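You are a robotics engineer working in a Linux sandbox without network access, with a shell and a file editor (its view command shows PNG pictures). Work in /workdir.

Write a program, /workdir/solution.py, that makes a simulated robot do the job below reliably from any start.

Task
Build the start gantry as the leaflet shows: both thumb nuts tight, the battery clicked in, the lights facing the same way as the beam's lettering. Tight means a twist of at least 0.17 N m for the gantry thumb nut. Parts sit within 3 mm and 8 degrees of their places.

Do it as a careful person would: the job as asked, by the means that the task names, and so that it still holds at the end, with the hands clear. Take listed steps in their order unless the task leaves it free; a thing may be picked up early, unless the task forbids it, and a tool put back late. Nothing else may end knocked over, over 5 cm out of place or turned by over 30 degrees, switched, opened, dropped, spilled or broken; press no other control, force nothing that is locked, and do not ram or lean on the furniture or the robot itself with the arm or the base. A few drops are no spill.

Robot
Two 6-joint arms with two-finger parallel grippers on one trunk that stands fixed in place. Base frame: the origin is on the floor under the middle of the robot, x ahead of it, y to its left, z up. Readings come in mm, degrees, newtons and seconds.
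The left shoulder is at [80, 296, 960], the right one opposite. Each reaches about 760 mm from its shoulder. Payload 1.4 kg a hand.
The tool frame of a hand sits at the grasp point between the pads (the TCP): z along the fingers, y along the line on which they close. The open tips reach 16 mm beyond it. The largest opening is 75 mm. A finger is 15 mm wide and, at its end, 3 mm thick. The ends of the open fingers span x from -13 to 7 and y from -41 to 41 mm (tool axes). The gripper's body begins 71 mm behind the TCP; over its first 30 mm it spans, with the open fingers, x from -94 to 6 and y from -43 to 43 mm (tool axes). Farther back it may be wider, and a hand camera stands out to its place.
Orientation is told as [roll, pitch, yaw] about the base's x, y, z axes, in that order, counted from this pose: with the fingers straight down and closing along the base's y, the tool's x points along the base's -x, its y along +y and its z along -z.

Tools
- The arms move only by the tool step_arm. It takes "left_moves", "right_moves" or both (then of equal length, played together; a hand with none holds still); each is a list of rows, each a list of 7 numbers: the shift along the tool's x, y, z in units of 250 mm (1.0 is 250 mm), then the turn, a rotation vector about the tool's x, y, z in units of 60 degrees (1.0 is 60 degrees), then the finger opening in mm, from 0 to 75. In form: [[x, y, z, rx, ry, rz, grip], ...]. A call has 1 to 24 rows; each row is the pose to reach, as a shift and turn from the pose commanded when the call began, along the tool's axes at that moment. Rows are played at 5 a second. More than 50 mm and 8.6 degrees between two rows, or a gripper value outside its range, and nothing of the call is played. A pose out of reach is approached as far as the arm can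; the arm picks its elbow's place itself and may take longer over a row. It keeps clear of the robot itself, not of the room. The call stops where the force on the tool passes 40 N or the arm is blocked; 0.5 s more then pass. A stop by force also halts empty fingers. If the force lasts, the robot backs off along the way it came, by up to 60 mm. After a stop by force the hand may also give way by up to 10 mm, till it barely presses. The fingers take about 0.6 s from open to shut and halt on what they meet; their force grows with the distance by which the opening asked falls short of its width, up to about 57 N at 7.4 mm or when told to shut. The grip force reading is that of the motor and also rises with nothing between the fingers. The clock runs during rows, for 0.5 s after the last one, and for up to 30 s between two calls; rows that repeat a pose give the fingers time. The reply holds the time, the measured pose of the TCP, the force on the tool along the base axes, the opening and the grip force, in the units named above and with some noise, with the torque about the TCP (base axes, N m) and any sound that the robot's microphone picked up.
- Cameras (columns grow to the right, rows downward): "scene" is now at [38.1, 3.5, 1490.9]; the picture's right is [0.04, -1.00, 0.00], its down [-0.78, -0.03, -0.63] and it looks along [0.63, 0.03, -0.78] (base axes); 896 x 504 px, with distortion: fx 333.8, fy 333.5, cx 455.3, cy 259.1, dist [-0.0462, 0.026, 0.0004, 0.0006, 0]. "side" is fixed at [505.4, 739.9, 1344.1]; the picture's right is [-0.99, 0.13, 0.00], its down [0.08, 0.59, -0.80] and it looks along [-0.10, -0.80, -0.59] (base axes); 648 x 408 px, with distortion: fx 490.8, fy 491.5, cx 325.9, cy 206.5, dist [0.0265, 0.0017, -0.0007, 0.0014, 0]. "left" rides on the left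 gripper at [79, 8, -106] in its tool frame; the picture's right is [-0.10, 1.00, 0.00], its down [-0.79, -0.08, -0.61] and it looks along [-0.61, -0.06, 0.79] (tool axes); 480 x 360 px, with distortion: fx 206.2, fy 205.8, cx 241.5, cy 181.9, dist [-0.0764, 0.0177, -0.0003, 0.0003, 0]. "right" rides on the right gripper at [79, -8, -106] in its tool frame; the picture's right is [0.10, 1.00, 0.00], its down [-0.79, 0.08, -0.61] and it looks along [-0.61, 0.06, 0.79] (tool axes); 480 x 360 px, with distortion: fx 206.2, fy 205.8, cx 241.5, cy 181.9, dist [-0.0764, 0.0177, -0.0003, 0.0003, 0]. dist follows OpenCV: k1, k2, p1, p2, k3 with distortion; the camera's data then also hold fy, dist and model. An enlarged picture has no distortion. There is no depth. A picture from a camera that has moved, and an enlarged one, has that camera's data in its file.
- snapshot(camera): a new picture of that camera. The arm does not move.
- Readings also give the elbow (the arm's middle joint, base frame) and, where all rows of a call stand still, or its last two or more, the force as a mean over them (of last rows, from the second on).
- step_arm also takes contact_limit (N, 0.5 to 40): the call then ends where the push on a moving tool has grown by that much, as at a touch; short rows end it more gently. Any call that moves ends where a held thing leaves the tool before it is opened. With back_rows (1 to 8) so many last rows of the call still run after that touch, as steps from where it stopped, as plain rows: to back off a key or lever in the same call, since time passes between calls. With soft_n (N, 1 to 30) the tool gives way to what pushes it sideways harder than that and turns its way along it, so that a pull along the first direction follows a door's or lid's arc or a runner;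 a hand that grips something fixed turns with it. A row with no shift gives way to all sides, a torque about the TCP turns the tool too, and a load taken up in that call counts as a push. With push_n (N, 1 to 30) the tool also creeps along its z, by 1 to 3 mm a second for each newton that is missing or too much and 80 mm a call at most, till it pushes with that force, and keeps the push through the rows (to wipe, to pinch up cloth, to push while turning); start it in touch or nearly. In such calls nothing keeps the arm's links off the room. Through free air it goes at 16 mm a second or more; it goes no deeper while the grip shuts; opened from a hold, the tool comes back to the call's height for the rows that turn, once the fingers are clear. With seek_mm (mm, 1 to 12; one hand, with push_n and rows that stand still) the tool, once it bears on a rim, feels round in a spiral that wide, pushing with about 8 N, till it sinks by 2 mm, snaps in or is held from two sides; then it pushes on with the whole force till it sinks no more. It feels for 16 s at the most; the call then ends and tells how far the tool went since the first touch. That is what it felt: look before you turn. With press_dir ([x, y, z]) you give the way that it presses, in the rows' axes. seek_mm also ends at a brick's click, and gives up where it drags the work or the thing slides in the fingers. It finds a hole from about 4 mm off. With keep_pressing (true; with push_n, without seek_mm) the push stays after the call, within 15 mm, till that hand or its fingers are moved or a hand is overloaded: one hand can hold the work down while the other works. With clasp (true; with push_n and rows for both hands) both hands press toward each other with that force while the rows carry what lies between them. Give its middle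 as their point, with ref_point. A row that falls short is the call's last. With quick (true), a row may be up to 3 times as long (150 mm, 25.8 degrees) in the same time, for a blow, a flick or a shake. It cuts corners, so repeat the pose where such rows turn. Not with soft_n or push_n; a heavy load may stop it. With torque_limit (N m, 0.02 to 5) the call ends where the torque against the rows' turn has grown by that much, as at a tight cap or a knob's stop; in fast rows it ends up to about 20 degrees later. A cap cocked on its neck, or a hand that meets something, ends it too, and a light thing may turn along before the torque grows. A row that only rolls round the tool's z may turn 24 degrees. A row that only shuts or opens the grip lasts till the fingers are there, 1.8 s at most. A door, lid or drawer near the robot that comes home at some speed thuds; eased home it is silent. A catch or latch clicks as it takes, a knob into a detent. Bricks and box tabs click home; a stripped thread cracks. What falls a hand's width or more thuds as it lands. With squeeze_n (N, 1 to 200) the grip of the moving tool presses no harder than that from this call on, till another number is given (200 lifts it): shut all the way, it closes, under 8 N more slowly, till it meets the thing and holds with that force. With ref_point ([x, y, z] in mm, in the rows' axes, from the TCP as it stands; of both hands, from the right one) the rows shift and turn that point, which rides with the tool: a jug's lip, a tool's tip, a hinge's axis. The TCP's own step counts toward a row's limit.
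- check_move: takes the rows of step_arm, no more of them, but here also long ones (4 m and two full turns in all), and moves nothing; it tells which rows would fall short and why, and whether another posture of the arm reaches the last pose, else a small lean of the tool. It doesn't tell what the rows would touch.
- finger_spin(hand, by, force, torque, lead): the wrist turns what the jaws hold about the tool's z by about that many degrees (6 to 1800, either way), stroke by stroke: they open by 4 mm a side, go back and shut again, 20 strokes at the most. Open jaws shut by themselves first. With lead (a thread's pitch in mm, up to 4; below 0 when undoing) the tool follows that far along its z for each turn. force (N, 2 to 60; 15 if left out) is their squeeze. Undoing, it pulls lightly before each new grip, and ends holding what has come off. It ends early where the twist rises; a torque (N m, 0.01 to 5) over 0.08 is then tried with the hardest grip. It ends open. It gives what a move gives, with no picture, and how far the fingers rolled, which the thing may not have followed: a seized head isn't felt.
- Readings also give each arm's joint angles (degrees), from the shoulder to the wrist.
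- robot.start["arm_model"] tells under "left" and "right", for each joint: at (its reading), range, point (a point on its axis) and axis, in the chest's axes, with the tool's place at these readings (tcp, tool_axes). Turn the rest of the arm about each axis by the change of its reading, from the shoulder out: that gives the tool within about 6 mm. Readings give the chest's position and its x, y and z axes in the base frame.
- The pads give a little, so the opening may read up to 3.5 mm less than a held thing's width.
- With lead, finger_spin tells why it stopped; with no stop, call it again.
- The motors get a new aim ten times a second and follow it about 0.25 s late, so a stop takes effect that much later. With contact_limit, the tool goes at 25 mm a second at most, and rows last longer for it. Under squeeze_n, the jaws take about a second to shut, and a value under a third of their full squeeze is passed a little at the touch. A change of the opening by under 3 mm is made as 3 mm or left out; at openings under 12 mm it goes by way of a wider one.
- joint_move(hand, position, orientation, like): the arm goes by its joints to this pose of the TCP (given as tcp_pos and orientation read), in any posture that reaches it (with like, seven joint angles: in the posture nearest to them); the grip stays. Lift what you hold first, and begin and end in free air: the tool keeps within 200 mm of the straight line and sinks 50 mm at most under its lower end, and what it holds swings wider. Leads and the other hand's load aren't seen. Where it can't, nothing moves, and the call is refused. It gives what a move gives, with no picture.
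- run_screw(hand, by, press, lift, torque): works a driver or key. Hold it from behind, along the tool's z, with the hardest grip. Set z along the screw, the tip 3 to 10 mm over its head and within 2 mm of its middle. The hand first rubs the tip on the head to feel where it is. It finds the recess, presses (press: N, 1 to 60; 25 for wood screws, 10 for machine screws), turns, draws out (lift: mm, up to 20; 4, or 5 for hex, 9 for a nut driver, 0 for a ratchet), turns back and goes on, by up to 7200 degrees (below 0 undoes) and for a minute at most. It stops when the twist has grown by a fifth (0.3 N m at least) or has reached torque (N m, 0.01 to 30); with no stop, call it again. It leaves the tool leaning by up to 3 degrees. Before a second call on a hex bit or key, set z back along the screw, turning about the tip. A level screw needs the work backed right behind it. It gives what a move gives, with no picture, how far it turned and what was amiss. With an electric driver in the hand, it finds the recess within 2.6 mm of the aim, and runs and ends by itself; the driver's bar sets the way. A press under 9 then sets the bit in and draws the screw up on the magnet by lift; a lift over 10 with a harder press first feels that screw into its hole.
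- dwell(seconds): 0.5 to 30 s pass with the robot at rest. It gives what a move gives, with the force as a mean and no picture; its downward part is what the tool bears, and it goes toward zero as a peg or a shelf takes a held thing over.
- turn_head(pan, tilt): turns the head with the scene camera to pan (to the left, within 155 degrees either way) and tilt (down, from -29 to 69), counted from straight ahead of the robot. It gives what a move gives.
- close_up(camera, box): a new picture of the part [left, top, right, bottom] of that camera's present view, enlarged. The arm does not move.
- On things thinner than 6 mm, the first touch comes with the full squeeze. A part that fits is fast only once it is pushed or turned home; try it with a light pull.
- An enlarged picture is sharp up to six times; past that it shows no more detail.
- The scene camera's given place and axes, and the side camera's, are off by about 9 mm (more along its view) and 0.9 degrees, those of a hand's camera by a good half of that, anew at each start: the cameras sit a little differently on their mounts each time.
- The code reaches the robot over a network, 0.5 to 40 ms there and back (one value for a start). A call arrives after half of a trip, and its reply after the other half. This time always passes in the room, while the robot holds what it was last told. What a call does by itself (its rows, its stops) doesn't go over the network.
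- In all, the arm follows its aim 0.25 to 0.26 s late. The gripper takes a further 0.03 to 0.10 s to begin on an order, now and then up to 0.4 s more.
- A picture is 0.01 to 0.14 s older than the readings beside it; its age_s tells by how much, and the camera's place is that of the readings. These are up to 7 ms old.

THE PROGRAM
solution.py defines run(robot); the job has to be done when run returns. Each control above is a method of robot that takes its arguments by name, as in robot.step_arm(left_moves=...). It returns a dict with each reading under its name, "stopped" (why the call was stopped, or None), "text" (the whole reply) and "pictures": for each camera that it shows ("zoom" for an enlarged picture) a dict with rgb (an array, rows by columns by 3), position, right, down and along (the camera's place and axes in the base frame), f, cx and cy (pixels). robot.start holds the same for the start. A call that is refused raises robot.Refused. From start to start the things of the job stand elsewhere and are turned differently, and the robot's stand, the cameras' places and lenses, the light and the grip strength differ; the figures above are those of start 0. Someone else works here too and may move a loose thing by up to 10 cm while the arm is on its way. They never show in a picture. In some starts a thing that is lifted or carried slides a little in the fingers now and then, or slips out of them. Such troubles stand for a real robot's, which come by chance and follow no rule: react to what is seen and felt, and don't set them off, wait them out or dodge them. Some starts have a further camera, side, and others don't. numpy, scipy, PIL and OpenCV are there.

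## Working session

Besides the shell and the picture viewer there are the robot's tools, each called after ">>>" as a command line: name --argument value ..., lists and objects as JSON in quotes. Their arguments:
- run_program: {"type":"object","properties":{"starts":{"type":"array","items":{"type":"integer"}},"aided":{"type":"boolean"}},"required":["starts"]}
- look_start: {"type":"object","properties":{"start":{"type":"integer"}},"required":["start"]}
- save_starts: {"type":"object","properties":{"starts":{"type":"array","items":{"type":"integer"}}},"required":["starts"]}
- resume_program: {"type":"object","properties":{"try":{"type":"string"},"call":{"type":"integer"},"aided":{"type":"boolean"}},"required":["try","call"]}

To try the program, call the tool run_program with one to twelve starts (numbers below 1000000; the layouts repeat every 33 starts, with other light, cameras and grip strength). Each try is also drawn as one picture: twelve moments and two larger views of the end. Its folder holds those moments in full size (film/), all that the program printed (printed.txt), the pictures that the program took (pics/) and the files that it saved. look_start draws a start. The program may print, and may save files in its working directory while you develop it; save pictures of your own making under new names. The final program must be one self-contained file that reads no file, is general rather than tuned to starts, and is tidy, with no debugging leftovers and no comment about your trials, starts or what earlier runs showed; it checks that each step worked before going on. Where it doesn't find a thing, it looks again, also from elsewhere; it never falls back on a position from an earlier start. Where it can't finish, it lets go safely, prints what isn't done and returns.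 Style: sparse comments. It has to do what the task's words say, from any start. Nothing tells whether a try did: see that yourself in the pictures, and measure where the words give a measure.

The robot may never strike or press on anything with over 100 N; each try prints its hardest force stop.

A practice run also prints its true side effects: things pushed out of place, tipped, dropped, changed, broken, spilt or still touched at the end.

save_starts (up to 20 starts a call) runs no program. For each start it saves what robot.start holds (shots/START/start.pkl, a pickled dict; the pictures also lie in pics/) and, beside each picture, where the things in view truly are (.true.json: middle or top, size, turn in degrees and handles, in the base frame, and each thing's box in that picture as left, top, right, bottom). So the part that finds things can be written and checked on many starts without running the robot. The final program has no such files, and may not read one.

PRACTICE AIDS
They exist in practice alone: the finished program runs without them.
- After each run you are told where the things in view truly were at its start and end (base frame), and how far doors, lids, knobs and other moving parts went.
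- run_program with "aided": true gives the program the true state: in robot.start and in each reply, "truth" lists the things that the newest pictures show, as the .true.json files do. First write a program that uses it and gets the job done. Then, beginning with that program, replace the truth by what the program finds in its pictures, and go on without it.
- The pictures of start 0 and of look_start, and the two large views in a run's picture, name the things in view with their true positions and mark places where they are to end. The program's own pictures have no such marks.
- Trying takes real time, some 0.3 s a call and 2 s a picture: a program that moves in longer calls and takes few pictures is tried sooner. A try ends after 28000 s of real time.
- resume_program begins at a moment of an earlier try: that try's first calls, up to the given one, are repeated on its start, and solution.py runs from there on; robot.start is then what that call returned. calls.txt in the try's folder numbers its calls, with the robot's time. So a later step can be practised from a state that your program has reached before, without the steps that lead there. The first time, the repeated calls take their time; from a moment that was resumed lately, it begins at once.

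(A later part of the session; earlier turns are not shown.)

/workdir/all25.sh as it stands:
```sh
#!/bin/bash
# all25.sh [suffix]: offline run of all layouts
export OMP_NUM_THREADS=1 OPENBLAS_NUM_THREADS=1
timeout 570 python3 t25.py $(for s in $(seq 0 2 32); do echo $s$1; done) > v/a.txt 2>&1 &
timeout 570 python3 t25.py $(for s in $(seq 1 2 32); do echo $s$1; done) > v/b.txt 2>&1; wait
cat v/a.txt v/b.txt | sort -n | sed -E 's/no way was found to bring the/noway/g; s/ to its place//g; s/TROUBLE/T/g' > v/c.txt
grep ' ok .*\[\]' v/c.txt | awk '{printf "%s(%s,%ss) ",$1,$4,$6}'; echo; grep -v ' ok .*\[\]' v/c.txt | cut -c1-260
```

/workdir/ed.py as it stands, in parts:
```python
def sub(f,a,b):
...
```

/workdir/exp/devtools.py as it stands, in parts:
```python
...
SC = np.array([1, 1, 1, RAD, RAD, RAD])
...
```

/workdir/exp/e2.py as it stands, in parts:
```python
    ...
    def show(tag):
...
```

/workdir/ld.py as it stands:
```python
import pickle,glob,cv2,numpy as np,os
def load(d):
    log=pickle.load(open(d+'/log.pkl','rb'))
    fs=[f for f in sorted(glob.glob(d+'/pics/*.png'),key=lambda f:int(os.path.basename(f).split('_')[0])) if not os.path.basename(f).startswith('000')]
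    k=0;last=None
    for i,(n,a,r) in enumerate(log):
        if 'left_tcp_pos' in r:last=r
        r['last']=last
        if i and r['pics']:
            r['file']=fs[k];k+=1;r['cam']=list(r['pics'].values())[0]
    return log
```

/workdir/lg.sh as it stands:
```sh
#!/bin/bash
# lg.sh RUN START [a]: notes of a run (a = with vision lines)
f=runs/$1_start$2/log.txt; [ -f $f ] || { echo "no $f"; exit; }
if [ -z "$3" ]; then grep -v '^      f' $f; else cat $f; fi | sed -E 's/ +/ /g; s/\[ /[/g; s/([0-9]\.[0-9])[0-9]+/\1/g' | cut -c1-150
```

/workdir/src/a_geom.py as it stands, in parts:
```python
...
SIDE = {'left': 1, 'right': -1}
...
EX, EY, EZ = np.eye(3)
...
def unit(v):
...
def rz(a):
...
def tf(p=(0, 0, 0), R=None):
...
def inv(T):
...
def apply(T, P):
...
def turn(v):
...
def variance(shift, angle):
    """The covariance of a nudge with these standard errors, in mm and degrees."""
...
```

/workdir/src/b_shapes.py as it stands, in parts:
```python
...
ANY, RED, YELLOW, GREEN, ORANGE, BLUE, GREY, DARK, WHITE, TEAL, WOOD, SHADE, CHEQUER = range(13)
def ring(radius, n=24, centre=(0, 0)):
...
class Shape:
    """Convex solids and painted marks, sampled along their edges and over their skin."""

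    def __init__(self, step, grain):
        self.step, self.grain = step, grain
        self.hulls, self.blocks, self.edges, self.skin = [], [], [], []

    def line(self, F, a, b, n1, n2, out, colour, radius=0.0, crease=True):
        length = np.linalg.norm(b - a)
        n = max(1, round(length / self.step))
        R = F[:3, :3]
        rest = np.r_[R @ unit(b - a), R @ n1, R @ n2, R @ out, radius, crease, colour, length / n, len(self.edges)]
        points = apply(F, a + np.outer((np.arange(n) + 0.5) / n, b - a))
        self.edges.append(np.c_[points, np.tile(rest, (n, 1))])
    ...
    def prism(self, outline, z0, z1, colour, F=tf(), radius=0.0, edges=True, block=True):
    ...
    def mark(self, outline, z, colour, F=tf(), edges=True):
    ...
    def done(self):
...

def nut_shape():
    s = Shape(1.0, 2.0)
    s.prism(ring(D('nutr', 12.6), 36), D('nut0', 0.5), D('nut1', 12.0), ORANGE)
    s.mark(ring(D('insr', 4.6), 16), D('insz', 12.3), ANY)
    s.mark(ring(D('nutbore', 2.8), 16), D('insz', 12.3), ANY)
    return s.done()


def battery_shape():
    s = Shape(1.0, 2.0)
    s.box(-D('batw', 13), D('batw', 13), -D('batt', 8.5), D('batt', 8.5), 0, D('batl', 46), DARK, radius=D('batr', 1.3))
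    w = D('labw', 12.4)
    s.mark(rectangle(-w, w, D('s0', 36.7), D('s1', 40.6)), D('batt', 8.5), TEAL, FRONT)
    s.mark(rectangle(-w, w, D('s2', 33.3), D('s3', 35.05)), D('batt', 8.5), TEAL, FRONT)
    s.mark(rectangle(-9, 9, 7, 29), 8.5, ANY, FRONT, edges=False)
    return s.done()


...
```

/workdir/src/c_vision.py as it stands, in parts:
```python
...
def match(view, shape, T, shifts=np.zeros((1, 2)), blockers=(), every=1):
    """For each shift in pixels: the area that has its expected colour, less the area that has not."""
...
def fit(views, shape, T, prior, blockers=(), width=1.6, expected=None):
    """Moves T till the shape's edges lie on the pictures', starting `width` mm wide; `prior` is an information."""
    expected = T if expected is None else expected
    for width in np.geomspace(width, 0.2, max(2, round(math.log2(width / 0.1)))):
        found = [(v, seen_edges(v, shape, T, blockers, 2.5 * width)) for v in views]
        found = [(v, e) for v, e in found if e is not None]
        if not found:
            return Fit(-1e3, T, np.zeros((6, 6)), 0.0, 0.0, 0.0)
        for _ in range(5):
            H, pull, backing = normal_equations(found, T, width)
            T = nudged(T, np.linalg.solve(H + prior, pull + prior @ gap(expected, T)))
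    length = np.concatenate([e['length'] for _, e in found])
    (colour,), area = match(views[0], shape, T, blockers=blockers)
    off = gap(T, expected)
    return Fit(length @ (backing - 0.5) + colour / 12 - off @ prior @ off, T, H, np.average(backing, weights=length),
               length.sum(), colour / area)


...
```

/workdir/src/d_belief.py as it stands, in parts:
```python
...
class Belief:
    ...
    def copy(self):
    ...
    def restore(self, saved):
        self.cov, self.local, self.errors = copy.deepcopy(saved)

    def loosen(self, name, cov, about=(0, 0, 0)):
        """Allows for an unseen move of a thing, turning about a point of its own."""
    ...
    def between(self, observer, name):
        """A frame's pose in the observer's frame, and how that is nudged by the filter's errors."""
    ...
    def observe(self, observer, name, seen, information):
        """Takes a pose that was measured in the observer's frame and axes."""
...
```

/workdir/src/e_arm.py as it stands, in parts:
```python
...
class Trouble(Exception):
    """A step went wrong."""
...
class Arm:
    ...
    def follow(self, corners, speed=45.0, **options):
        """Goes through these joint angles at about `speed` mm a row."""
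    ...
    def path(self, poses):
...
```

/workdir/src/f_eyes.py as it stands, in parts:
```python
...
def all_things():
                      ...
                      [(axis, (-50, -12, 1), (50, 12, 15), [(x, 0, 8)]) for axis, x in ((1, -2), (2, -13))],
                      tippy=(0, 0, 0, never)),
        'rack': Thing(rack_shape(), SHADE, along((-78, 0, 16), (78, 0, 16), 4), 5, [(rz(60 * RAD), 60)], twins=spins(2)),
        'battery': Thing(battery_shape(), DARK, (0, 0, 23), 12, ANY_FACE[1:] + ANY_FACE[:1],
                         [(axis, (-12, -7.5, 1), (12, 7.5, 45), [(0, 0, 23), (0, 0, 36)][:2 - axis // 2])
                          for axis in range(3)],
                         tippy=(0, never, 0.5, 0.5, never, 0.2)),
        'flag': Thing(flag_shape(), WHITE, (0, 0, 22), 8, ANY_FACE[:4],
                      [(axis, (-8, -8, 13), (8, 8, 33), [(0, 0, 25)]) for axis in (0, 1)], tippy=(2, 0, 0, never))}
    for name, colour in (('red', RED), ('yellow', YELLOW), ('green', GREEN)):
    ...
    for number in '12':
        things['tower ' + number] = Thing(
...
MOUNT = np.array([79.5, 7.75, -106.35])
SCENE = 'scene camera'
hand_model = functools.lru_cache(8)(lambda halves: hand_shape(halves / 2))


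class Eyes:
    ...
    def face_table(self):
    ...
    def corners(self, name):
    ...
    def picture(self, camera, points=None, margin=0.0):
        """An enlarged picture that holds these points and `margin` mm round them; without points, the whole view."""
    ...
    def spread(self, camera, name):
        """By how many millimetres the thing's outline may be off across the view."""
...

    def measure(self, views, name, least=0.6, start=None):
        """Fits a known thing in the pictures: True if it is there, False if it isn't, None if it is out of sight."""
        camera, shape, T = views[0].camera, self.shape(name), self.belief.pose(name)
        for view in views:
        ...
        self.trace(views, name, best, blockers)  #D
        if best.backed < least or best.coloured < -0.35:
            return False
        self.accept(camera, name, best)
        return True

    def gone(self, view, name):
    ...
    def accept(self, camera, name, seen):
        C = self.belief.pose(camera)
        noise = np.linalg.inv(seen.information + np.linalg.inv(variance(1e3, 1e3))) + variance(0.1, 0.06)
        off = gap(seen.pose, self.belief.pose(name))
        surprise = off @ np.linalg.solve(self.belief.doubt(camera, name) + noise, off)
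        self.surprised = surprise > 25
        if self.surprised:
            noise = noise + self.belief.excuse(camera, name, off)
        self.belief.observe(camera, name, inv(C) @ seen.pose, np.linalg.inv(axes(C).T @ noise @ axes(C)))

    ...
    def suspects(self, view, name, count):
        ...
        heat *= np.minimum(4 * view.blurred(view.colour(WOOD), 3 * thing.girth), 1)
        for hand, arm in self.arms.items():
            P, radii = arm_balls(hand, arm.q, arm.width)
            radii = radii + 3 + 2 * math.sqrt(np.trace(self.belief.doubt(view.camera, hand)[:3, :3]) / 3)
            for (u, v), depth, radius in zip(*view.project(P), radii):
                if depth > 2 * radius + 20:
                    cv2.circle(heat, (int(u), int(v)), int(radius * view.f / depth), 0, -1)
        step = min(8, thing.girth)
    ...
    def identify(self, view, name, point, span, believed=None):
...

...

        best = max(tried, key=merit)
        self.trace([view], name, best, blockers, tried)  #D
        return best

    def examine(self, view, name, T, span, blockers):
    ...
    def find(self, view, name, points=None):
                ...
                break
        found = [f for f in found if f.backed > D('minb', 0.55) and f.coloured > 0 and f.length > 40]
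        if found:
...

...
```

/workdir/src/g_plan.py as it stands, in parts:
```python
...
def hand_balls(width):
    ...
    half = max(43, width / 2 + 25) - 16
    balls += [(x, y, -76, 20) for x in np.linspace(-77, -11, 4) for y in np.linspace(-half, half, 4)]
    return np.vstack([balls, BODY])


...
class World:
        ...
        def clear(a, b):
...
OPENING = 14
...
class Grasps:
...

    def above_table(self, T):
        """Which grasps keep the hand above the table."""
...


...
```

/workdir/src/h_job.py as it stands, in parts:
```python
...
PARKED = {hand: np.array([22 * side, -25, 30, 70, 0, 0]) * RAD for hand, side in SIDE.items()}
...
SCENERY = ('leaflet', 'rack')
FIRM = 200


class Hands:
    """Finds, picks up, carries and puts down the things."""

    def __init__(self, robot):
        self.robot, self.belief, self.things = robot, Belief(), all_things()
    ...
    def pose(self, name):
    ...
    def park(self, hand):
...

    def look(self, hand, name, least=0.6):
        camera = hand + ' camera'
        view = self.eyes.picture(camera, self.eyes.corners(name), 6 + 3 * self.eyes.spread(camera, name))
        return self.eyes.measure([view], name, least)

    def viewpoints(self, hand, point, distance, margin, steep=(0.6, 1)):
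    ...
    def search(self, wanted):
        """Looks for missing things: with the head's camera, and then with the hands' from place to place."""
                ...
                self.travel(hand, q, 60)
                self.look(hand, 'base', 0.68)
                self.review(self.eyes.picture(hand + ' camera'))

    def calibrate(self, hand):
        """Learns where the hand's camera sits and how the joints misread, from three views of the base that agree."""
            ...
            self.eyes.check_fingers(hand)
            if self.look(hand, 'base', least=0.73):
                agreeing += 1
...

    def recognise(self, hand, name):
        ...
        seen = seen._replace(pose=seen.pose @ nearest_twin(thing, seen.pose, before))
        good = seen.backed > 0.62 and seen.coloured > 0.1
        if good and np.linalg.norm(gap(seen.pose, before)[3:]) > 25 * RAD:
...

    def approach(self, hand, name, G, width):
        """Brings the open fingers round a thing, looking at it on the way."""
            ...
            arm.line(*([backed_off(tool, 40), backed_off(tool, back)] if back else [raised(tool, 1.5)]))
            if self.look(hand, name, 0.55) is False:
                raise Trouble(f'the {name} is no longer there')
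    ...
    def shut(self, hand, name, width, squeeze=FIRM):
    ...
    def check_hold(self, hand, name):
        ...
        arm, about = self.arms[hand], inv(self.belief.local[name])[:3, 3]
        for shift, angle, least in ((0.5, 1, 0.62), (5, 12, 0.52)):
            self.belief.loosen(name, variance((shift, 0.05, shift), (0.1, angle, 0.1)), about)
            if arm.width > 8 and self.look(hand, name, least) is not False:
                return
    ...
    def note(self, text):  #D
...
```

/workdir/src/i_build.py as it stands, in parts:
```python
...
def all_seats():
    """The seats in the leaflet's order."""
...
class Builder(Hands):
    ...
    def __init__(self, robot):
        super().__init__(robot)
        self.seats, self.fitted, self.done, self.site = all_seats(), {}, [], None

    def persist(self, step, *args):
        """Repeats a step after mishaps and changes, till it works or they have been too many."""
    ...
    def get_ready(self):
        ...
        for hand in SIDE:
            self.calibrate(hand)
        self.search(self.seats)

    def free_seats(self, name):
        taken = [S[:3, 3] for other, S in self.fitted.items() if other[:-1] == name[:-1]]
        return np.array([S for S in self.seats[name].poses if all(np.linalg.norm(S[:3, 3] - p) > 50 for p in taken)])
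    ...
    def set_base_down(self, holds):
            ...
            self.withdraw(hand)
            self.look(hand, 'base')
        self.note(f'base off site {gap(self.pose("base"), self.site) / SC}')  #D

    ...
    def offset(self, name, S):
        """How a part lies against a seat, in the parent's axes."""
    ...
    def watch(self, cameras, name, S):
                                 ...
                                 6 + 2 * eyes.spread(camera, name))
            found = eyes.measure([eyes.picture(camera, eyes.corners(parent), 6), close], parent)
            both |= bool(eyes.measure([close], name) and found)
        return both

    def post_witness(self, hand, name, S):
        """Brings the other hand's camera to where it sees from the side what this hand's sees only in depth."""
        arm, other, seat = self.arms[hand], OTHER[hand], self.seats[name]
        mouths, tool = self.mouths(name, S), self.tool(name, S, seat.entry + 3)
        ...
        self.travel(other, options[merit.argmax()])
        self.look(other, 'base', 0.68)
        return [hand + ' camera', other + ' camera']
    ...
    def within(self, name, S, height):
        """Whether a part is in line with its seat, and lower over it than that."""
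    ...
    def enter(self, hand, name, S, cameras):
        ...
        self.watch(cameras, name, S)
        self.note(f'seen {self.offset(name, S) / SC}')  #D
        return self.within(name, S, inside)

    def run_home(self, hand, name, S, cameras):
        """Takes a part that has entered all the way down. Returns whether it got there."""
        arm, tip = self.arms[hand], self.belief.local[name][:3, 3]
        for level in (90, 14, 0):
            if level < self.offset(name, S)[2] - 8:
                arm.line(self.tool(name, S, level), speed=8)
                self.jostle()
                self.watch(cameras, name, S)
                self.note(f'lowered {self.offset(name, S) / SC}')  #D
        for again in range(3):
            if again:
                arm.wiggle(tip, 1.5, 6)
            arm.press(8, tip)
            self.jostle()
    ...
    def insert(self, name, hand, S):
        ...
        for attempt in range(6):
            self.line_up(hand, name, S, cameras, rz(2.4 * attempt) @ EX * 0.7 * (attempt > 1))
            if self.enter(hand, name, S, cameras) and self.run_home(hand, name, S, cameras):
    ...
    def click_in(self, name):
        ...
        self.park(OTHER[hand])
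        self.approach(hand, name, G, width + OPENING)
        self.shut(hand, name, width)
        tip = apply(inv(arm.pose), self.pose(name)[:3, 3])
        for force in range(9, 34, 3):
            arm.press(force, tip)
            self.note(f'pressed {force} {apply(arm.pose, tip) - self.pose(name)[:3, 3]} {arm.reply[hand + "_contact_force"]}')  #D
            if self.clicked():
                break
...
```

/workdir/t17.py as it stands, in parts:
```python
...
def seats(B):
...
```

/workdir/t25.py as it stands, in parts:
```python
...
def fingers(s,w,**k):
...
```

View /workdir/v/m1.png

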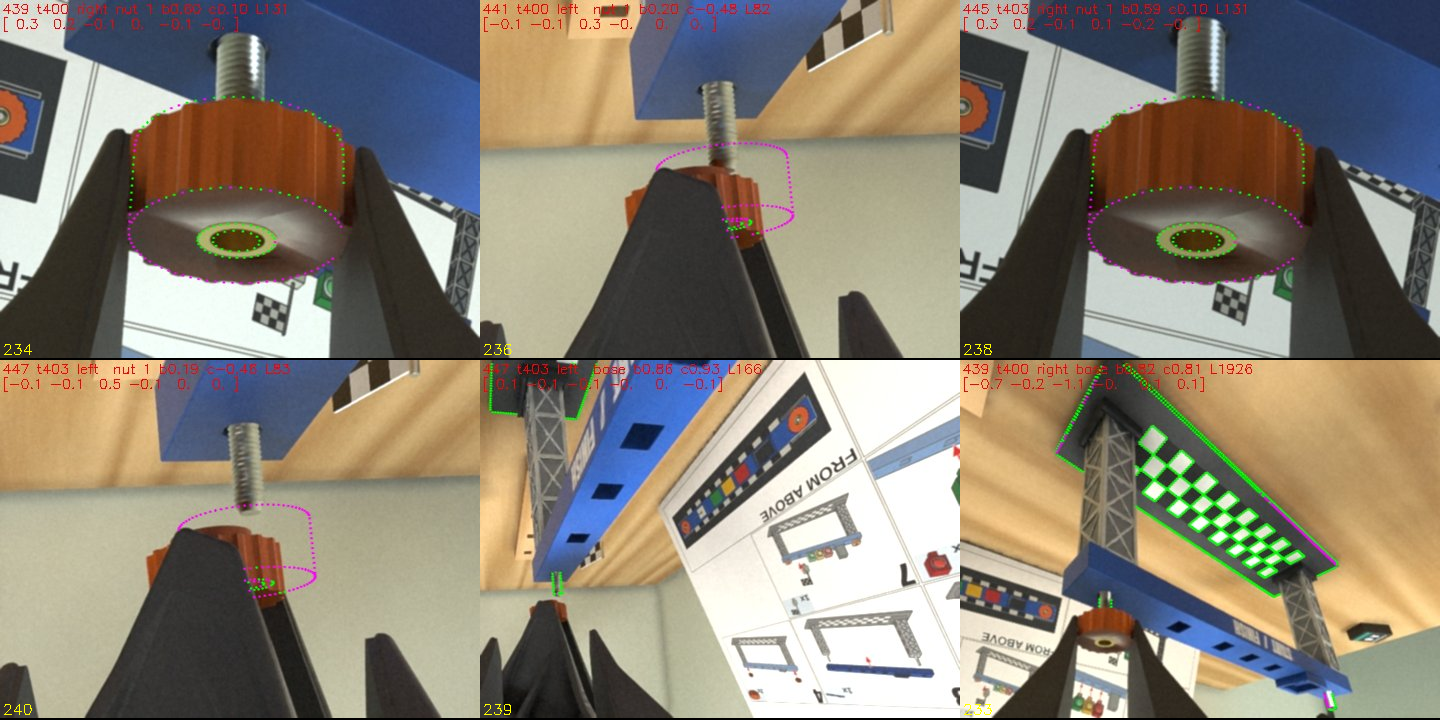

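```bash
cd /workdir && ./lg.sh 023 2 a | sed -n '/== nut 1/,/aligned/p' | head -34; python3 mt.py 023:1 34 35 57 58 97 98
```

```text
 349 [381] == nut 1: right cost 2.7 tilt 30 stop None
 f201 384 t357 right nut 1 b0.6 c0.9 L151 [1.5 4.7 -3.7 0.9 -0.4 -10.1] id
 f202 384 t357 right nut 1 b0.6 c0.9 L150 [-1.6 3.5 -1.1 0.1 0.2 -0.5]
 f203 387 t360 right nut 1 b0.6 c0.8 L144 [-0.4 -0.5 -0.2 0. 0. 0. ]
 f204 389 t361 right nut 1 b0.6 c0.5 L141 [-0.1 -0.1 0.4 -0. -0.1 -0. ]
 364 [392] width 24.1 of 25.2 force 50.1
 f205 394 t366 right nut 1 b0.6 c0.2 L132 [4.6 1.3 -1.7 -0.5 -1.2 0. ]
 f206 396 t370 right nut 1 b0.6 c0.1 L131 [2.4 1.3 -1.3 0.1 -0.8 -0. ]
 f207 397 t370 right base b0.8 c0.8 L1923 [1.2 -0.7 -0.5 0.1 0.1 -0.1]
 370 [397] witness merit 0.9 of 15 from [-37.5 226.7 56.4]
 f208 399 t375 left base b0.8 c0.9 L149 [-0.5 0.9 -0.7 0.1 0.2 0. ]
 f209 402 t377 right base b0.8 c0.8 L1943 [0.4 -0.4 -0.9 -0. -0. -0.1]
 f210 402 t377 right nut 1 b0.6 c0.1 L130 [0.9 0.5 -0.6 -0.1 -0.3 0. ]
 f211 404 t377 left base b0.8 c0.9 L205 [-0. 0.1 -0.1 0. 0. -0. ]
 f212 404 t377 left nut 1 b0.3 c-0.1 L58 [-3.6 -1.7 2.9 1.4 -0.7 -0.6]
 f213 410 t381 right base b0.8 c0.8 L1924 [-1. 0.9 -0.9 -0. 0.1 0.1]
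 f214 410 t381 right nut 1 b0.6 c0.1 L132 [0.7 0.4 -0.4 -0. -0.2 -0. ]
 f215 412 t381 left base b0.8 c0.9 L187 [-0. 0.1 -0. -0. 0. -0. ]
 f216 412 t381 left nut 1 b0.1 c-0.3 L81 [-0.1 -0.1 0.4 0. 0. 0. ]
 f217 416 t383 right base b0.8 c0.8 L1935 [0.6 0.4 -0. 0. -0. -0.1]
 f218 416 t383 right nut 1 b0.6 c0.1 L128 [0.5 0.3 -0.3 -0. -0.1 -0. ]
 f219 418 t383 left base b0.8 c0.9 L184 [-0. 0. -0.1 0. 0. -0. ]
 f220 418 t383 left nut 1 b0.2 c-0.4 L79 [-0.1 -0.1 0.5 -0. 0. 0. ]
 383 [418] aligned 2 [0.1 -0.4 12.8 -0.2 0.7 -0.1] way [0.1 0.0] sd [0.3 0.2 0.2 0.2 0.2 0.6 ]
```

View /workdir/v/m.png

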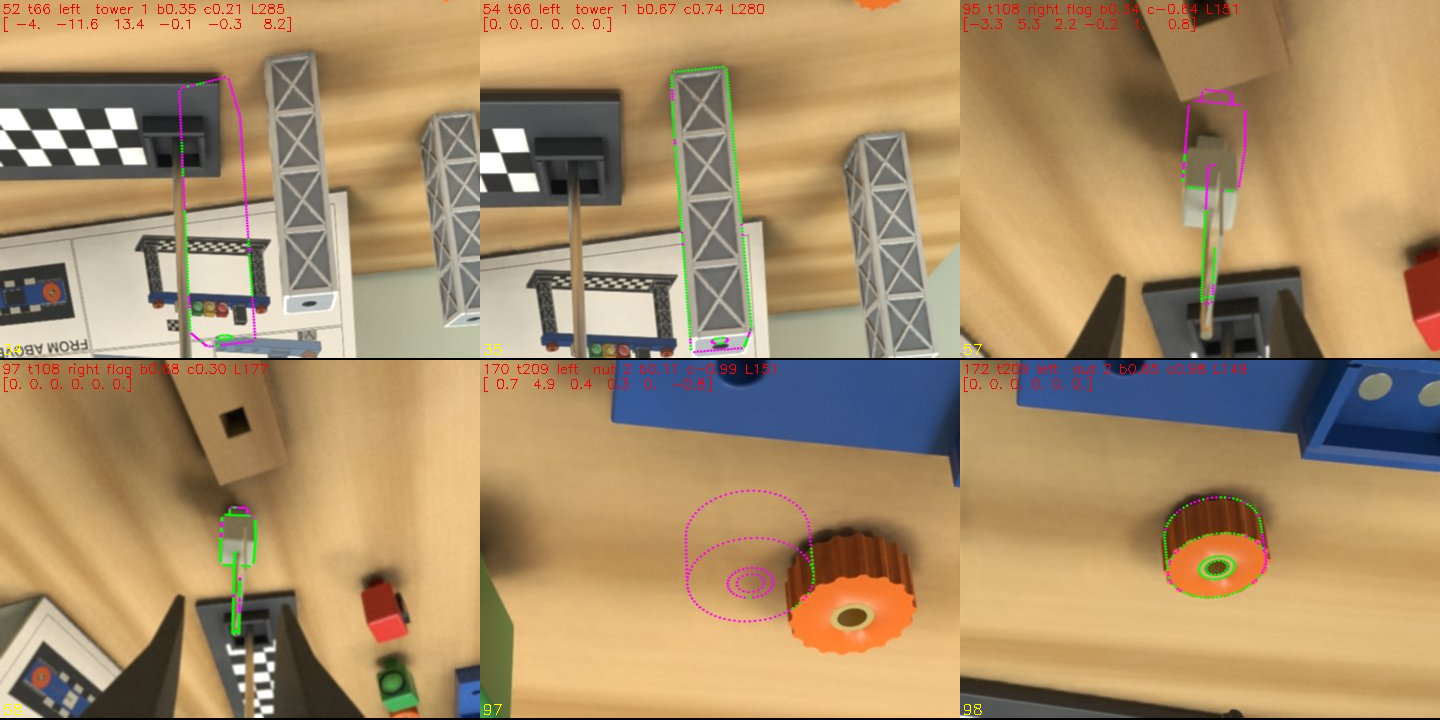

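```bash
cd /workdir && ./lg.sh 023 1 a | sed -n '1,/ 63 \[50/p' | cut -c1-110 | grep -v 'light\|batt'; python3 mt.py 023:1 1 3 22 24 26 28
```

```text
 f001 6 t6 scene table b0.6 c0.4 L1903 [0. 0. 0. 0. 0. 0.]
 f002 7 t6 scene leaflet b0.8 c0.6 L574 [0. 0. 0. 0. 0. 0.] id
 f003 9 t6 scene base b0.1 c-0.5 L2608 [0. 0. 0. 0. 0. 0.] id
 f004 10 t6 scene base b0.6 c0.5 L2602 [0. 0. 0. 0. 0. 0.] id
 f005 11 t6 scene base b0.1 c-0.6 L2261 [0. 0. 0. 0. 0. 0.] id
 f006 12 t6 scene base b0.1 c-0.7 L2596 [0. 0. 0. 0. 0. 0.] id
 f007 13 t6 scene beam b0.7 c0.6 L1215 [0. 0. 0. 0. 0. 0.] id
 f008 14 t6 scene rack b0.8 c0.9 L879 [0. 0. 0. 0. 0. 0.] id
 f012 18 t6 scene flag b0.8 c0.8 L501 [0. 0. 0. 0. 0. 0.] id
 f017 23 t6 scene tower 1 b0.7 c0.9 L240 [0. 0. 0. 0. 0. 0.] id
 f018 24 t6 scene tower 2 b0.7 c0.9 L264 [0. 0. 0. 0. 0. 0.] id
 f019 25 t6 scene nut 1 b0.7 c0.9 L158 [0. 0. 0. 0. 0. 0.] id
 f020 26 t6 scene nut 2 b0.7 c0.9 L159 [0. 0. 0. 0. 0. 0.] id
 f021 28 t18 left left b0.8 c0.5 L205 [-2.7 3.1 8.3 0.3 -0.8 -0.2]
 f022 29 t18 left base b0.8 c0.6 L2116 [-11. -35.9 -4.5 -0.8 -0.2 -1.9]
 f023 32 t28 left left b0.7 c0.5 L214 [0.1 -0. 0. -0. 0.1 -0.1]
 f024 33 t28 left base b0.8 c0.6 L1927 [2.5 -0.1 0.6 0.5 1.1 0.5]
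 f025 35 t32 left left b0.7 c0.3 L214 [-0. -0. 0. 0. 0. -0.1]
 f026 36 t32 left base b0.8 c0.7 L1976 [0. -2.6 -0.7 0.9 0.2 0.3]
 f027 39 t41 right right b0.6 c0.3 L212 [4.9 -3. -4.1 0. 0.2 -0.4]
 f028 40 t41 right base b0.7 c0.4 L2471 [3. 2.7 11.3 1.8 -3.2 -1.3]
 f029 43 t54 right right b0.7 c0.1 L204 [-0. 0.1 0.3 -0.1 -0.1 0.1]
 f030 44 t54 right base b0.7 c0.6 L2591 [-3.3 1.5 -0.6 0.6 -0.5 -0.2]
 f031 46 t57 right right b0.7 c0.3 L204 [0. -0. 0.1 0.1 -0.1 0. ]
 f032 47 t57 right base b0.7 c0.7 L1839 [1.5 1.2 0.2 -0.1 -0.3 -0. ]
 63 [50] site [370. 60.] 90 cost 8.9 from [569.6 57.1]
```

View /workdir/v/m.png

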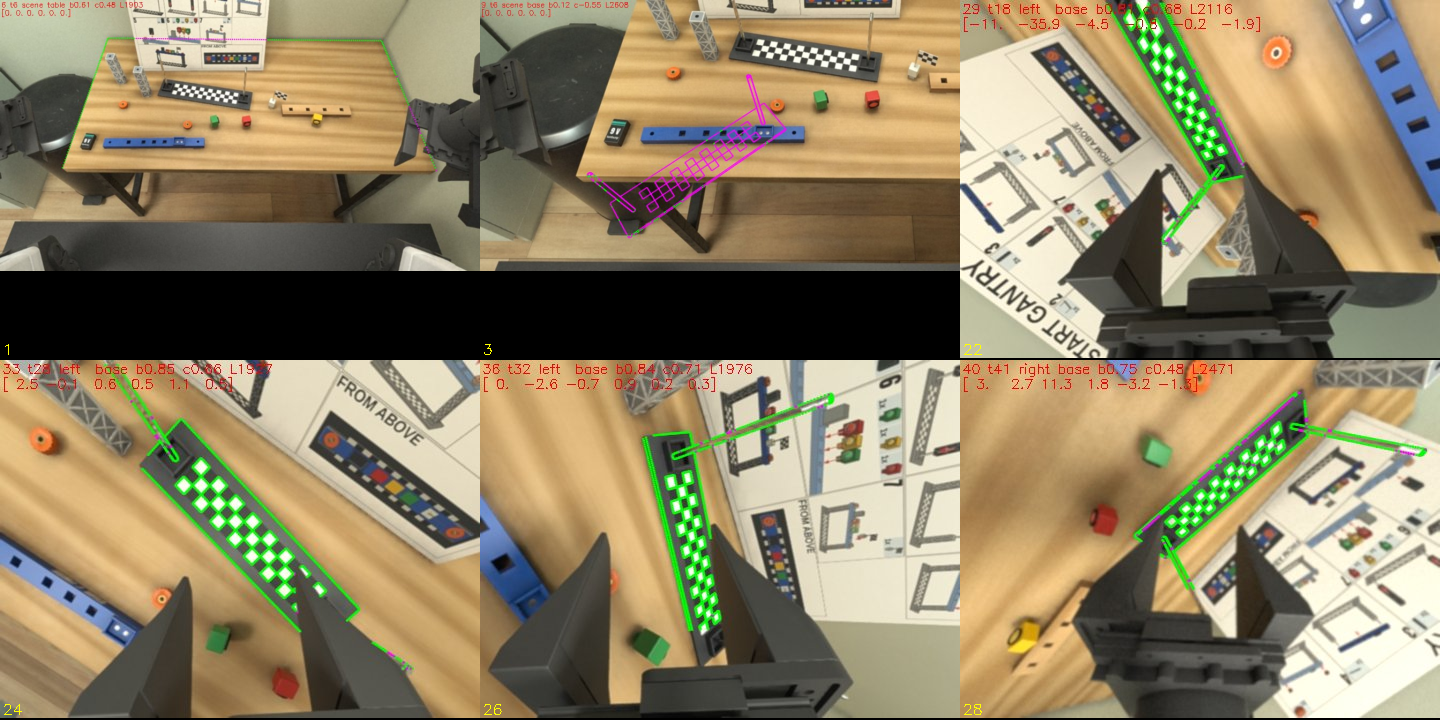

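```bash
cd /workdir && cat > t29.py <<'E'
import re,glob,sys,collections,numpy as np
S=collections.defaultdict(list)
for f in [g for p in sys.argv[1:] for g in glob.glob(f'runs/{p}*/log.txt')]:
    for l in open(f):
        m=re.match(r' +f\d+ \d+ t\d+ (\w+) +(\w+).*? b([\d.]+) c(-?[\d.]+) L(\d+)',l)
        if m and not l.rstrip().endswith('id'): S[m[2],m[1]=='scene'].append((float(m[3]),float(m[4])))
for k,v in sorted(S.items()):
    v=np.array(v);print(k,len(v),'b hist(.3-.9)',np.histogram(v[:,0],[0,.3,.4,.45,.5,.55,.6,.65,.7,.8,1])[0],'c|b>.55',np.percentile(v[v[:,0]>.55,1],[0,5,50]).round(2) if (v[:,0]>.55).any() else '')
E
python3 t29.py 017 022 023_start2 023_start6 023_start11 016; cat replay.py | head -40; cat dev.py
```

```text
('base', False) 812 b hist(.3-.9) [ 37   4   7   9  11  14  16  13 170 531] c|b>.55 [-1.4598e+02 -8.0000e-02  7.8000e-01]
('base', True) 99 b hist(.3-.9) [ 0  0  0 29  0  0  0  0  0 70] c|b>.55 [0.69 0.75 0.81]
('battery', False) 95 b hist(.3-.9) [ 0  0  0  0  0  4 12 19 32 28] c|b>.55 [0.15 0.38 0.63]
('battery', True) 2 b hist(.3-.9) [0 0 0 0 0 0 0 0 0 2] c|b>.55 [-0.17 -0.12  0.29]
('beam', False) 204 b hist(.3-.9) [  4   0   1   0   3   0   2   5  69 120] c|b>.55 [-0.53  0.58  0.89]
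('beam', True) 26 b hist(.3-.9) [ 0  0  0  0  0  0  0  1  5 20] c|b>.55 [0.77 0.77 0.84]
('flag', False) 27 b hist(.3-.9) [ 1  0  0  0  0  0  0  0  3 23] c|b>.55 [-0.43 -0.42  0.45]
('green', False) 17 b hist(.3-.9) [ 0  0  0  0  0  0  0  0 12  5] c|b>.55 [0.39 0.41 0.71]
('left', False) 21 b hist(.3-.9) [ 0  0  0  0  0  0  0  0 15  6] c|b>.55 [0.3  0.39 0.52]
('nut', False) 509 b hist(.3-.9) [116   1   1   3   5  24 102 174  83   0] c|b>.55 [0.06 0.1  0.9 ]
('nut', True) 66 b hist(.3-.9) [ 7  0  0  0  0  0  0 13 46  0] c|b>.55 [0.71 0.73 0.83]
('red', False) 21 b hist(.3-.9) [ 0  0  0  0  0  0  0  0 16  5] c|b>.55 [0.51 0.58 0.81]
('right', False) 21 b hist(.3-.9) [ 0  0  0  0  0  0  0  0 12  9] c|b>.55 [0.23 0.27 0.42]
('table', True) 7 b hist(.3-.9) [0 0 0 0 0 1 5 1 0 0] c|b>.55 [0.35 0.39 0.5 ]
('tower', False) 234 b hist(.3-.9) [ 6  2  1  3  3  5 40 59 87 28] c|b>.55 [-3.959e+01 -2.000e-02  3.400e-01]
('tower', True) 16 b hist(.3-.9) [ 0  0  0  0  0  0  1  2  3 10] c|b>.55 [0.87 0.88 0.92]
('yellow', False) 27 b hist(.3-.9) [ 0  0  0  0  0  0  1  4 18  4] c|b>.55 [0.42 0.45 0.69]
"""Replays a run's logged replies against its own solution.py (or the current one): rp(dir, hook)"""
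import pickle,glob,os,sys,cv2,numpy as np,tempfile
from ld import load
class End(BaseException): pass
class Replay:
    class Refused(Exception): pass
    def __init__(s,d,upto=None):
        s.d=os.path.abspath(d);s.l=load(s.d);s.i=0;s.upto=upto or len(s.l)-1
        s.start=dict(s.l[0][2]);s.start['pictures']={c:dict(p,rgb=cv2.imread(f'{s.d}/pics/000_{c}.png')[...,::-1].copy()) for c,p in s.start['pics'].items()}
    def __getattr__(s,n):
        def f(**k):
            s.i+=1
            if s.i>s.upto or s.l[s.i][0]!=n: raise End(f'{s.i} {n}')
            r=dict(s.l[s.i][2]);r.pop('last',0)
            if 'refused' in r: raise s.Refused(r['refused'])
            r['pictures']={c:dict(p,file=r['file'],rgb=cv2.imread(r['file'])[...,::-1].copy()) for c,p in r['pics'].items()}
            return r
        return f
def rp(d,hook=None,upto=None,code=None):
    r=Replay(d,upto);g={'__name__':'x'};src=open(code or d+'/solution.py').read();exec(compile(src,'solution.py','exec'),g)
    g['Log'].save=lambda s:None
    for c in ('Hands',):
        init=g[c].__init__
        def keep(s,*a,init=init): g['J']=s;init(s,*a)
        g[c].__init__=keep
    if hook: hook(g)
    here=os.getcwd();os.makedirs('/workdir/v/rp',exist_ok=True);os.chdir('/workdir/v/rp');[os.remove(f) for f in glob.glob('*')]
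    try: g['run'](r)
    except End as e: print('replay ended at',e)
    finally: os.chdir(here)
    return g
import pickle,glob,os,sys,json,time
DIM={}
def D(n,v): return DIM.setdefault(n,v)
for f in sorted(glob.glob('/workdir/src/*.py')): exec(compile(open(f).read(),f,'exec'))
from ld import load
from mont import mont
np.set_printoptions(precision=2,suppress=True,linewidth=200)
def campose(c):
    U,_,V=np.linalg.svd(np.array([c['right'],c['down'],c['along']]).T);return tf(c['position'],U@V)
def mkview(r,pose=None):
    c=dict(r['cam']);c['rgb']=cv2.imread(r['file'])[...,::-1].copy()
    if 'dist' in c:
        K=np.array([[c['f'],0,c['cx']],[0,c['fy'],c['cy']],[0,0,1]]);K2=K.copy();K2[1,1]=c['f'];c['rgb']=cv2.undistort(c['rgb'],K,np.array(c['dist'],float),None,K2)
    return View(c,campose(c) if pose is None else pose,(195,158,104))
def draw(view,items,up=1,blockers=(),crop=None):
    im=np.clip(view.image[...,::-1],0,255).astype(np.uint8).copy()
    if up!=1: im=cv2.resize(im,None,fx=up,fy=up,interpolation=cv2.INTER_CUBIC)
    al=[]
    for shape,T in items:
        e=seen_edges(view,shape,T,blockers,.5)
        if e is None: continue
        b=edge_terms(view,e,T,.2)[3]
        for (u,v),k in zip((e['uv']+.5)*up-.5,b): cv2.circle(im,(int(u*16),int(v*16)),14,(0,255,0) if k>.5 else (255,0,255),-1,cv2.LINE_AA,4)
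        al.append(e['uv']*up)
    if crop and al:
        al=np.vstack(al);c=(al.min(0)+al.max(0))/2;x=int(np.clip(c[0]-crop[0]/2,0,max(0,im.shape[1]-crop[0])));y=int(np.clip(c[1]-crop[1]/2,0,max(0,im.shape[0]-crop[1])));im=im[y:y+crop[1],x:x+crop[0]]
    return im
def shapes():
    return {'gantry base':base_shape(),'gantry beam':beam_shape(),'truss tower':tower_shape(),'gantry thumb nut':nut_shape(),'block battery':battery_shape(),'red start light':light_shape(RED),'yellow start light':light_shape(YELLOW),'green start light':light_shape(GREEN),'chequered flag':flag_shape()}
def nearest_truth(r,th,name):
    v=campose(r['cam']);c=r['cam'];best=None
    for t in th:
        if t['name']==name:
            d=(t['centre']-v[:3,3])@v[:3,:3];e=np.hypot(d[0]/d[2]*c['f']+c['cx']-(448 if c['position'][2]>1400 else 240),d[1]/d[2]*c['f']+c['cy']-(252 if c['position'][2]>1400 else 180))
            if best is None or e<best[0]: best=(e,t)
    return best[1]
SC=np.array([1,1,1,RAD,RAD,RAD])
def spread(a,b): return np.linalg.inv(variance(a,b))
def dimfit(obs,keys,iters=4,widths=(1.2,.8,.5,.3,.2,.2),prior=1.0):
    """obs: list of dicts(views=[(view,maker)],T,belief,expected); makers build shapes from DIM."""
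    d0=np.array([DIM[k] for k in keys],float);n=len(keys)
    for w in widths:
      for it in range(2):
        cache={}
        def get(mk):
            if mk not in cache:
                s=mk();ds=[]
                for k in keys:
                    DIM[k]+=1e-5;s2=mk();DIM[k]-=1e-5
                    ds.append((s2.edges[:,[0,1,2,15]]-s.edges[:,[0,1,2,15]])/1e-5 if len(s2.edges)==len(s.edges) else np.zeros((len(s.edges),4)))
                cache[mk]=(s,np.array(ds))
            return cache[mk]
        A=np.eye(n)/prior**2;b=(d0-np.array([DIM[k] for k in keys]))/prior**2;keep=[]
        for o in obs:
            H=np.zeros((6+n,6+n));g=np.zeros(6+n);T=o['T'];bs=[]
            for v,mk in o['views']:
                s,ds=get(mk);e=seen_edges(v,s,T,o.get('blockers',()),2.5*w)
                if e is None: continue
                idx,bulge=LAST;r,J,wt,bk=edge_terms(v,e,T,w);bs.append(np.average(bk,weights=e['weight']))
                dP=(ds[:,idx,:3]+ds[:,idx,3:]*bulge)@T[:3,:3].T
                J=np.c_[J,(dP*J[:,:3]).sum(2).T];H+=(J.T*wt)@J;g+=(J.T*wt)@r
            o['b']=np.mean(bs) if bs else 0
            H[:6,:6]+=o['belief'];g[:6]+=o['belief']@gap(o['expected'],T);Hi=np.linalg.inv(H[:6,:6])
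            A+=H[6:,6:]-H[6:,:6]@Hi@H[:6,6:];b+=g[6:]-H[6:,:6]@Hi@g[:6];keep.append((Hi,H[:6,6:],g[:6]))
        dd=np.linalg.solve(A,b)
        for k,x in zip(keys,dd): DIM[k]+=x
        for o,(Hi,B,g) in zip(obs,keep): o['T']=nudged(o['T'],Hi@(g-B@dd))
    print('  '.join(f'{k} {DIM[k]:.2f}({s:.2f})' for k,s in zip(keys,np.sqrt(np.diag(np.linalg.inv(A))))),'| backed',np.array([o['b'] for o in obs]))
```

```bash
cd /workdir && cat ed.py && cat > /tmp/p1.py <<'E'
import sys; sys.path.insert(0,'/workdir')
from ed import *
f='src/b_shapes.py'
sub(f,'''    """Convex solids and painted marks, sampled along their edges and over their skin."""

    def __init__(self, step, grain):
        self.step, self.grain = step, grain
''','''    """Convex solids and painted marks, sampled along their edges and over their skin; true within `rough` mm."""

    def __init__(self, step, grain, rough=0.2):
        self.step, self.grain, self.rough = step, grain, rough
''')
between(f,'def nut_shape():','def battery_shape','''def nut_shape():
    """The rims run through the middle of the knurl, and the sides along its crests."""
    s = Shape(1.0, 2.0, 0.45)
    s.prism(ring(D('nutr', 12.1), 36), D('nut0', 0.5), D('nut1', 12.0), ORANGE)
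    for side in s.edges[2::3]:
        side[:, :2] *= D('crest', 1.035)
    s.mark(ring(D('insr', 4.6), 16), D('insz', 12.3), ANY)
    s.mark(ring(D('nutbore', 2.8), 16), D('insz', 12.3), ANY)
    return s.done()


''')
f='src/c_vision.py'
sub(f,'np.geomspace(width, 0.2, max(2, round(math.log2(width / 0.1))))','np.geomspace(width, shape.rough, max(2, round(math.log2(2 * width / shape.rough))))')
sub(f,'length.sum(), colour / area)','length.sum(), max(colour / (area + 10), -1))')
f='src/f_eyes.py'
sub(f,'''    def measure(self, views, name, least=0.6, start=None):
        """Fits a known thing in the pictures: True if it is there, False if it isn't, None if it is out of sight."""
''','''    def measure(self, views, name, more=0.0, start=None):
        """Fits a known thing in the pictures: True if it is there, False if it isn't, None if it is out of sight.

        `more` asks for so much more of its edges to show."""
''')
sub(f,'''        if best.backed < least or best.coloured < -0.35:
            return False
        self.accept(camera, name, best)
        return True
''','''        if best.backed + 0.3 * min(best.coloured, 0) < self.least(name) + more:
            return False
        self.accept(camera, name, best)
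        return True

    @staticmethod
    def least(name):
        """The share of its edges that a thing has to show; the base's chequer shows many in a wrong place too."""
        return {'base': 0.66, 'nut': 0.48}.get(name.split()[0], 0.54)

    def pursue(self, views, name, cov, about=(0, 0, 0)):
        """Measures a thing, and where it isn't as believed, allows for a move of that covariance."""
        found = self.measure(views, name)
        if found is False:
            before = self.belief.copy()
            self.belief.loosen(name, cov, about)
            found = self.measure(views, name, 0.03)
            if not found:
                self.belief.restore(before)
        return found
''')
sub(f,'''        C = self.belief.pose(camera)
        noise = np.linalg.inv(seen.information + np.linalg.inv(variance(1e3, 1e3))) + variance(0.1, 0.06)
''','''        C = self.belief.pose(camera)
        noise = np.linalg.inv(seen.information + np.linalg.inv(variance(1e3, 1e3))) + variance(0.1, 0.06)
        if name != 'table':
            shape = self.shape(name)
            depth = (apply(seen.pose, shape.centre) - C[:3, 3]) * 3.5 * shape.rough ** 2 / shape.reach
            noise[:3, :3] += np.outer(depth, depth)
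''')
sub(f,'''        best = max(tried, key=merit)
''','''        if thing.colour == CHEQUER:
            best = max(tried, key=merit).pose
            tried = [self.examine(view, name, best @ tf(shift), 20, blockers) for shift in CHEQUER_REPEATS] + tried
        best = max(tried, key=merit)
''')
sub(f,"SCENE = 'scene camera'\n","SCENE = 'scene camera'\nCHEQUER_REPEATS = 14 * np.array([(2, 0, 0), (-2, 0, 0), (1, 1, 0), (1, -1, 0), (-1, 1, 0), (-1, -1, 0)])\n")
sub(f,"f.backed > D('minb', 0.55) and","f.backed > max(self.least(name), 0.55) and")
sub(f,"tippy=(2, 0, 0, never))}","tippy=(never, 0, 0, never))}")
sub(f,"[(axis, (-8, -8, 13), (8, 8, 33), [(0, 0, 25)]) for axis in (0, 1)]","[(axis, (-8, -8, 13), (8, 8, 33), [(0, 0, 23), (0, 0, 28)]) for axis in (0, 1)],\n                     ")
sub(f,"                     , tippy","                      tippy")
f='src/d_belief.py'
sub(f,'''        self.cov, self.local, self.errors = copy.deepcopy(saved)
''','''        cov, local, self.errors = copy.deepcopy(saved)
        self.cov = np.pad(cov, (0, len(self.cov) - len(cov)))
        self.local.update(local)
''')
f='src/g_plan.py'
sub(f,'balls += [(x, y, -76, 20) for x in np.linspace(-77, -11, 4)','balls += [(x, y, -81, 20) for x in np.linspace(-76, -11, 4)')
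f='src/h_job.py'
sub(f,'''    def look(self, hand, name, least=0.6):
        camera = hand + ' camera'
        view = self.eyes.picture(camera, self.eyes.corners(name), 6 + 3 * self.eyes.spread(camera, name))
        return self.eyes.measure([view], name, least)
''','''    def look(self, hand, name, more=0.0):
        camera = hand + ' camera'
        view = self.eyes.picture(camera, self.eyes.corners(name), 6 + 3 * self.eyes.spread(camera, name))
        return self.eyes.measure([view], name, more)
''')
sub(f,"self.look(hand, 'base', 0.68)\n                self.review","self.look(hand, 'base')\n                self.review")
sub(f,"self.look(hand, 'base', 0.68)","self.look(hand, 'base')")
sub(f,"self.look(hand, 'base', least=0.73)","self.look(hand, 'base', 0.06)")
sub(f,"self.look(hand, name, 0.55) is False","self.look(hand, name) is False")
sub(f,"for shift, angle, least in ((0.5, 1, 0.62), (5, 12, 0.52)):","for shift, angle, more in ((0.5, 1, 0.07), (5, 12, -0.02)):")
sub(f,"self.look(hand, name, least) is not False","self.look(hand, name, more) is not False")
sub(f,"good = seen.backed > 0.62 and seen.coloured > 0.1","good = seen.backed > self.eyes.least(name) + 0.08 and seen.coloured > 0.1")
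sub(f,'''        self.approach(hand, name, G, width + OPENING)
        self.shut(hand, name, width)
        belief.hand_over''','''        try:
            self.approach(hand, name, G, width + OPENING)
            self.shut(hand, name, width)
        except Trouble as trouble:
            grasps.shun(G, 0.2 if isinstance(trouble, Changed) else 1.5)
            raise
        belief.hand_over''')
f='src/g_plan.py'
sub(f,'''    def above_table(self, T):''','''    def shun(self, G, cost):
        """Makes the grasps that are turned like this one dearer."""
        self.costs = self.costs + cost * ((self.poses[:, :3, :3] * G[:3, :3]).sum((1, 2)) > 2.85)

    def above_table(self, T):''')
f='src/i_build.py'
sub(f,"self.look(other, 'base', 0.68)","self.look(other, 'base')")
sub(f,'''        self.seats, self.fitted, self.done, self.site = all_seats(), {}, [], None
''','''        self.seats, self.fitted, self.done, self.site = all_seats(), {}, [], None
        self.ignorance = self.belief.copy()
''')
sub(f,'''        for hand, arm in self.arms.items():
            arm.follow([PARKED[hand]])
        self.eyes.face_table()
''','''        for hand, arm in self.arms.items():
            self.park(hand) if self.eyes.known else arm.follow([PARKED[hand]])
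        self.belief.restore(self.ignorance)
        self.eyes.known.clear()
        self.eyes.face_table()
''')
sub(f,'''            self.calibrate(hand)
        self.search(self.seats)
''','''            self.calibrate(hand)
        self.park(hand)
        if not self.eyes.measure([self.eyes.picture(SCENE, self.eyes.corners('base'), 20)], 'base') or self.eyes.surprised:
            raise Trouble('the cameras do not agree on the base')
''')
sub(f,'''            found = eyes.measure([eyes.picture(camera, eyes.corners(parent), 6), close], parent)
            both |= bool(eyes.measure([close], name) and found)
''','''            found = eyes.measure([eyes.picture(camera, eyes.corners(parent), 6), close], parent)
            if self.belief.parent[name] in SIDE:
                self.belief.loosen(name, sliding(0.15, 0.2))
                both |= bool(eyes.pursue([close], name, sliding(3, 4)) and found)
            else:
                both |= bool(eyes.measure([close], name) and found)
''')
sub(f,'''        self.note(f'seen {self.offset(name, S) / SC}')  #D
        return self.within(name, S, inside)
''','''        self.note(f'seen {self.offset(name, S) / SC}')  #D
        entered = self.within(name, S, inside)
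        self.feel(hand, name, S, entered)
        return entered

    def feel(self, hand, name, S, entered):
        """Mends the one thing that the hand's camera judges badly, a part's distance, by what the part has met."""
        seat, off = self.seats[name], self.offset(name, S)
        if len(seat.tips) == 1 and seat.entry > 5 and (entered or abs(off[2] - seat.entry) < 5):
            sight = np.r_[2 * unit(self.belief.local[name][:3, 3] - MOUNT) * (1, 0, 1), 0, 0, 0]
            self.belief.loosen(name, np.outer(sight, sight))
            felt = tf(S[:3, 3] + (seat.entry - 0.4) * EZ, turn(off[3:]) @ S[:3, :3])
            self.belief.observe(seat.parent, name, felt,
                                np.linalg.inv(variance((0.5, 0.5, 1e3) if entered else (1e3, 1e3, 0.5), 1e3)))
            self.note(f'felt {self.offset(name, S) / SC}')  #D
''')
sub(f,"rz(2.4 * attempt) @ EX * 0.7 * (attempt > 1))","rz(2.4 * attempt) @ EX * 0.3 * attempt * (attempt > 1))")
f='src/h_job.py'
sub(f,'''FIRM = 200
''','''FIRM = 200


def sliding(shift, angle):
    """The covariance of a thing's slide between the fingers."""
    return variance((shift, 0.03, shift), (0.05, angle, 0.05))
''')
sub(f,"variance((shift, 0.05, shift), (0.1, angle, 0.1)), about)","sliding(shift, angle), about)")
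E
python3 /tmp/p1.py && grep -n "tippy=(never" -B3 src/f_eyes.py && ./all25.sh
```

```text
def sub(f,a,b):
    f='/workdir/src/'+f if '/' not in f else f
    s=open(f).read(); assert s.count(a)==1,(f,s.count(a),a); open(f,'w').write(s.replace(a,b))
def between(f,a,b,new):
    """replaces from the start of a up to the start of b"""
    f='/workdir/src/'+f if '/' not in f else f
    s=open(f).read(); assert s.count(a)==1,(f,s.count(a),a); i=s.index(a); j=s.index(b,i+1) if b else len(s); open(f,'w').write(s[:i]+new+s[j:])
49-                         tippy=(0, never, 0.5, 0.5, never, 0.2)),
50-        'flag': Thing(flag_shape(), WHITE, (0, 0, 22), 8, ANY_FACE[:4],
51-                      [(axis, (-8, -8, 13), (8, 8, 33), [(0, 0, 23), (0, 0, 28)]) for axis in (0, 1)],
52:                      tippy=(never, 0, 0, never))}
1(16,25s) 2(13,5s) 4(14,11s) 5(12,23s) 6(15,8s) 7(11,7s) 8(13,7s) 9(14,9s) 11(16,12s) 13(14,9s) 14(14,10s) 16(12,6s) 17(11,9s) 18(14,11s) 19(13,9s) 20(10,4s) 22(14,11s) 23(15,9s) 25(12,8s) 27(13,9s) 28(11,5s) 29(11,5s) 30(12,6s) 31(14,11s) 32(13,21s) 
0 FAIL noway battery picks 6 cpu 5 ['leaving battery None', 'T noway battery']
3 FAIL noway nut 2 picks 7 cpu 5 ['leaving nut 2 None', 'T noway nut 2']
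10 FAIL noway flag picks 10 cpu 14 ['leaving flag None', 'T noway flag']
12 FAIL noway yellow light picks 10 cpu 29 ['leaving yellow None', 'T noway yellow']
15 FAIL noway flag picks 14 cpu 9 ['leaving flag None', 'T noway flag']
21 FAIL noway tower 1 picks 0 cpu 8 ['leaving tower 1 None', 'leaving battery None', 'T noway tower 1']
24 FAIL noway tower 1 picks 3 cpu 11 ['leaving beam None', 'leaving nut 1 None', 'leaving tower 1 None', 'T noway tower 1']
26 FAIL noway flag picks 11 cpu 10 ['leaving flag None', 'T noway flag']
```

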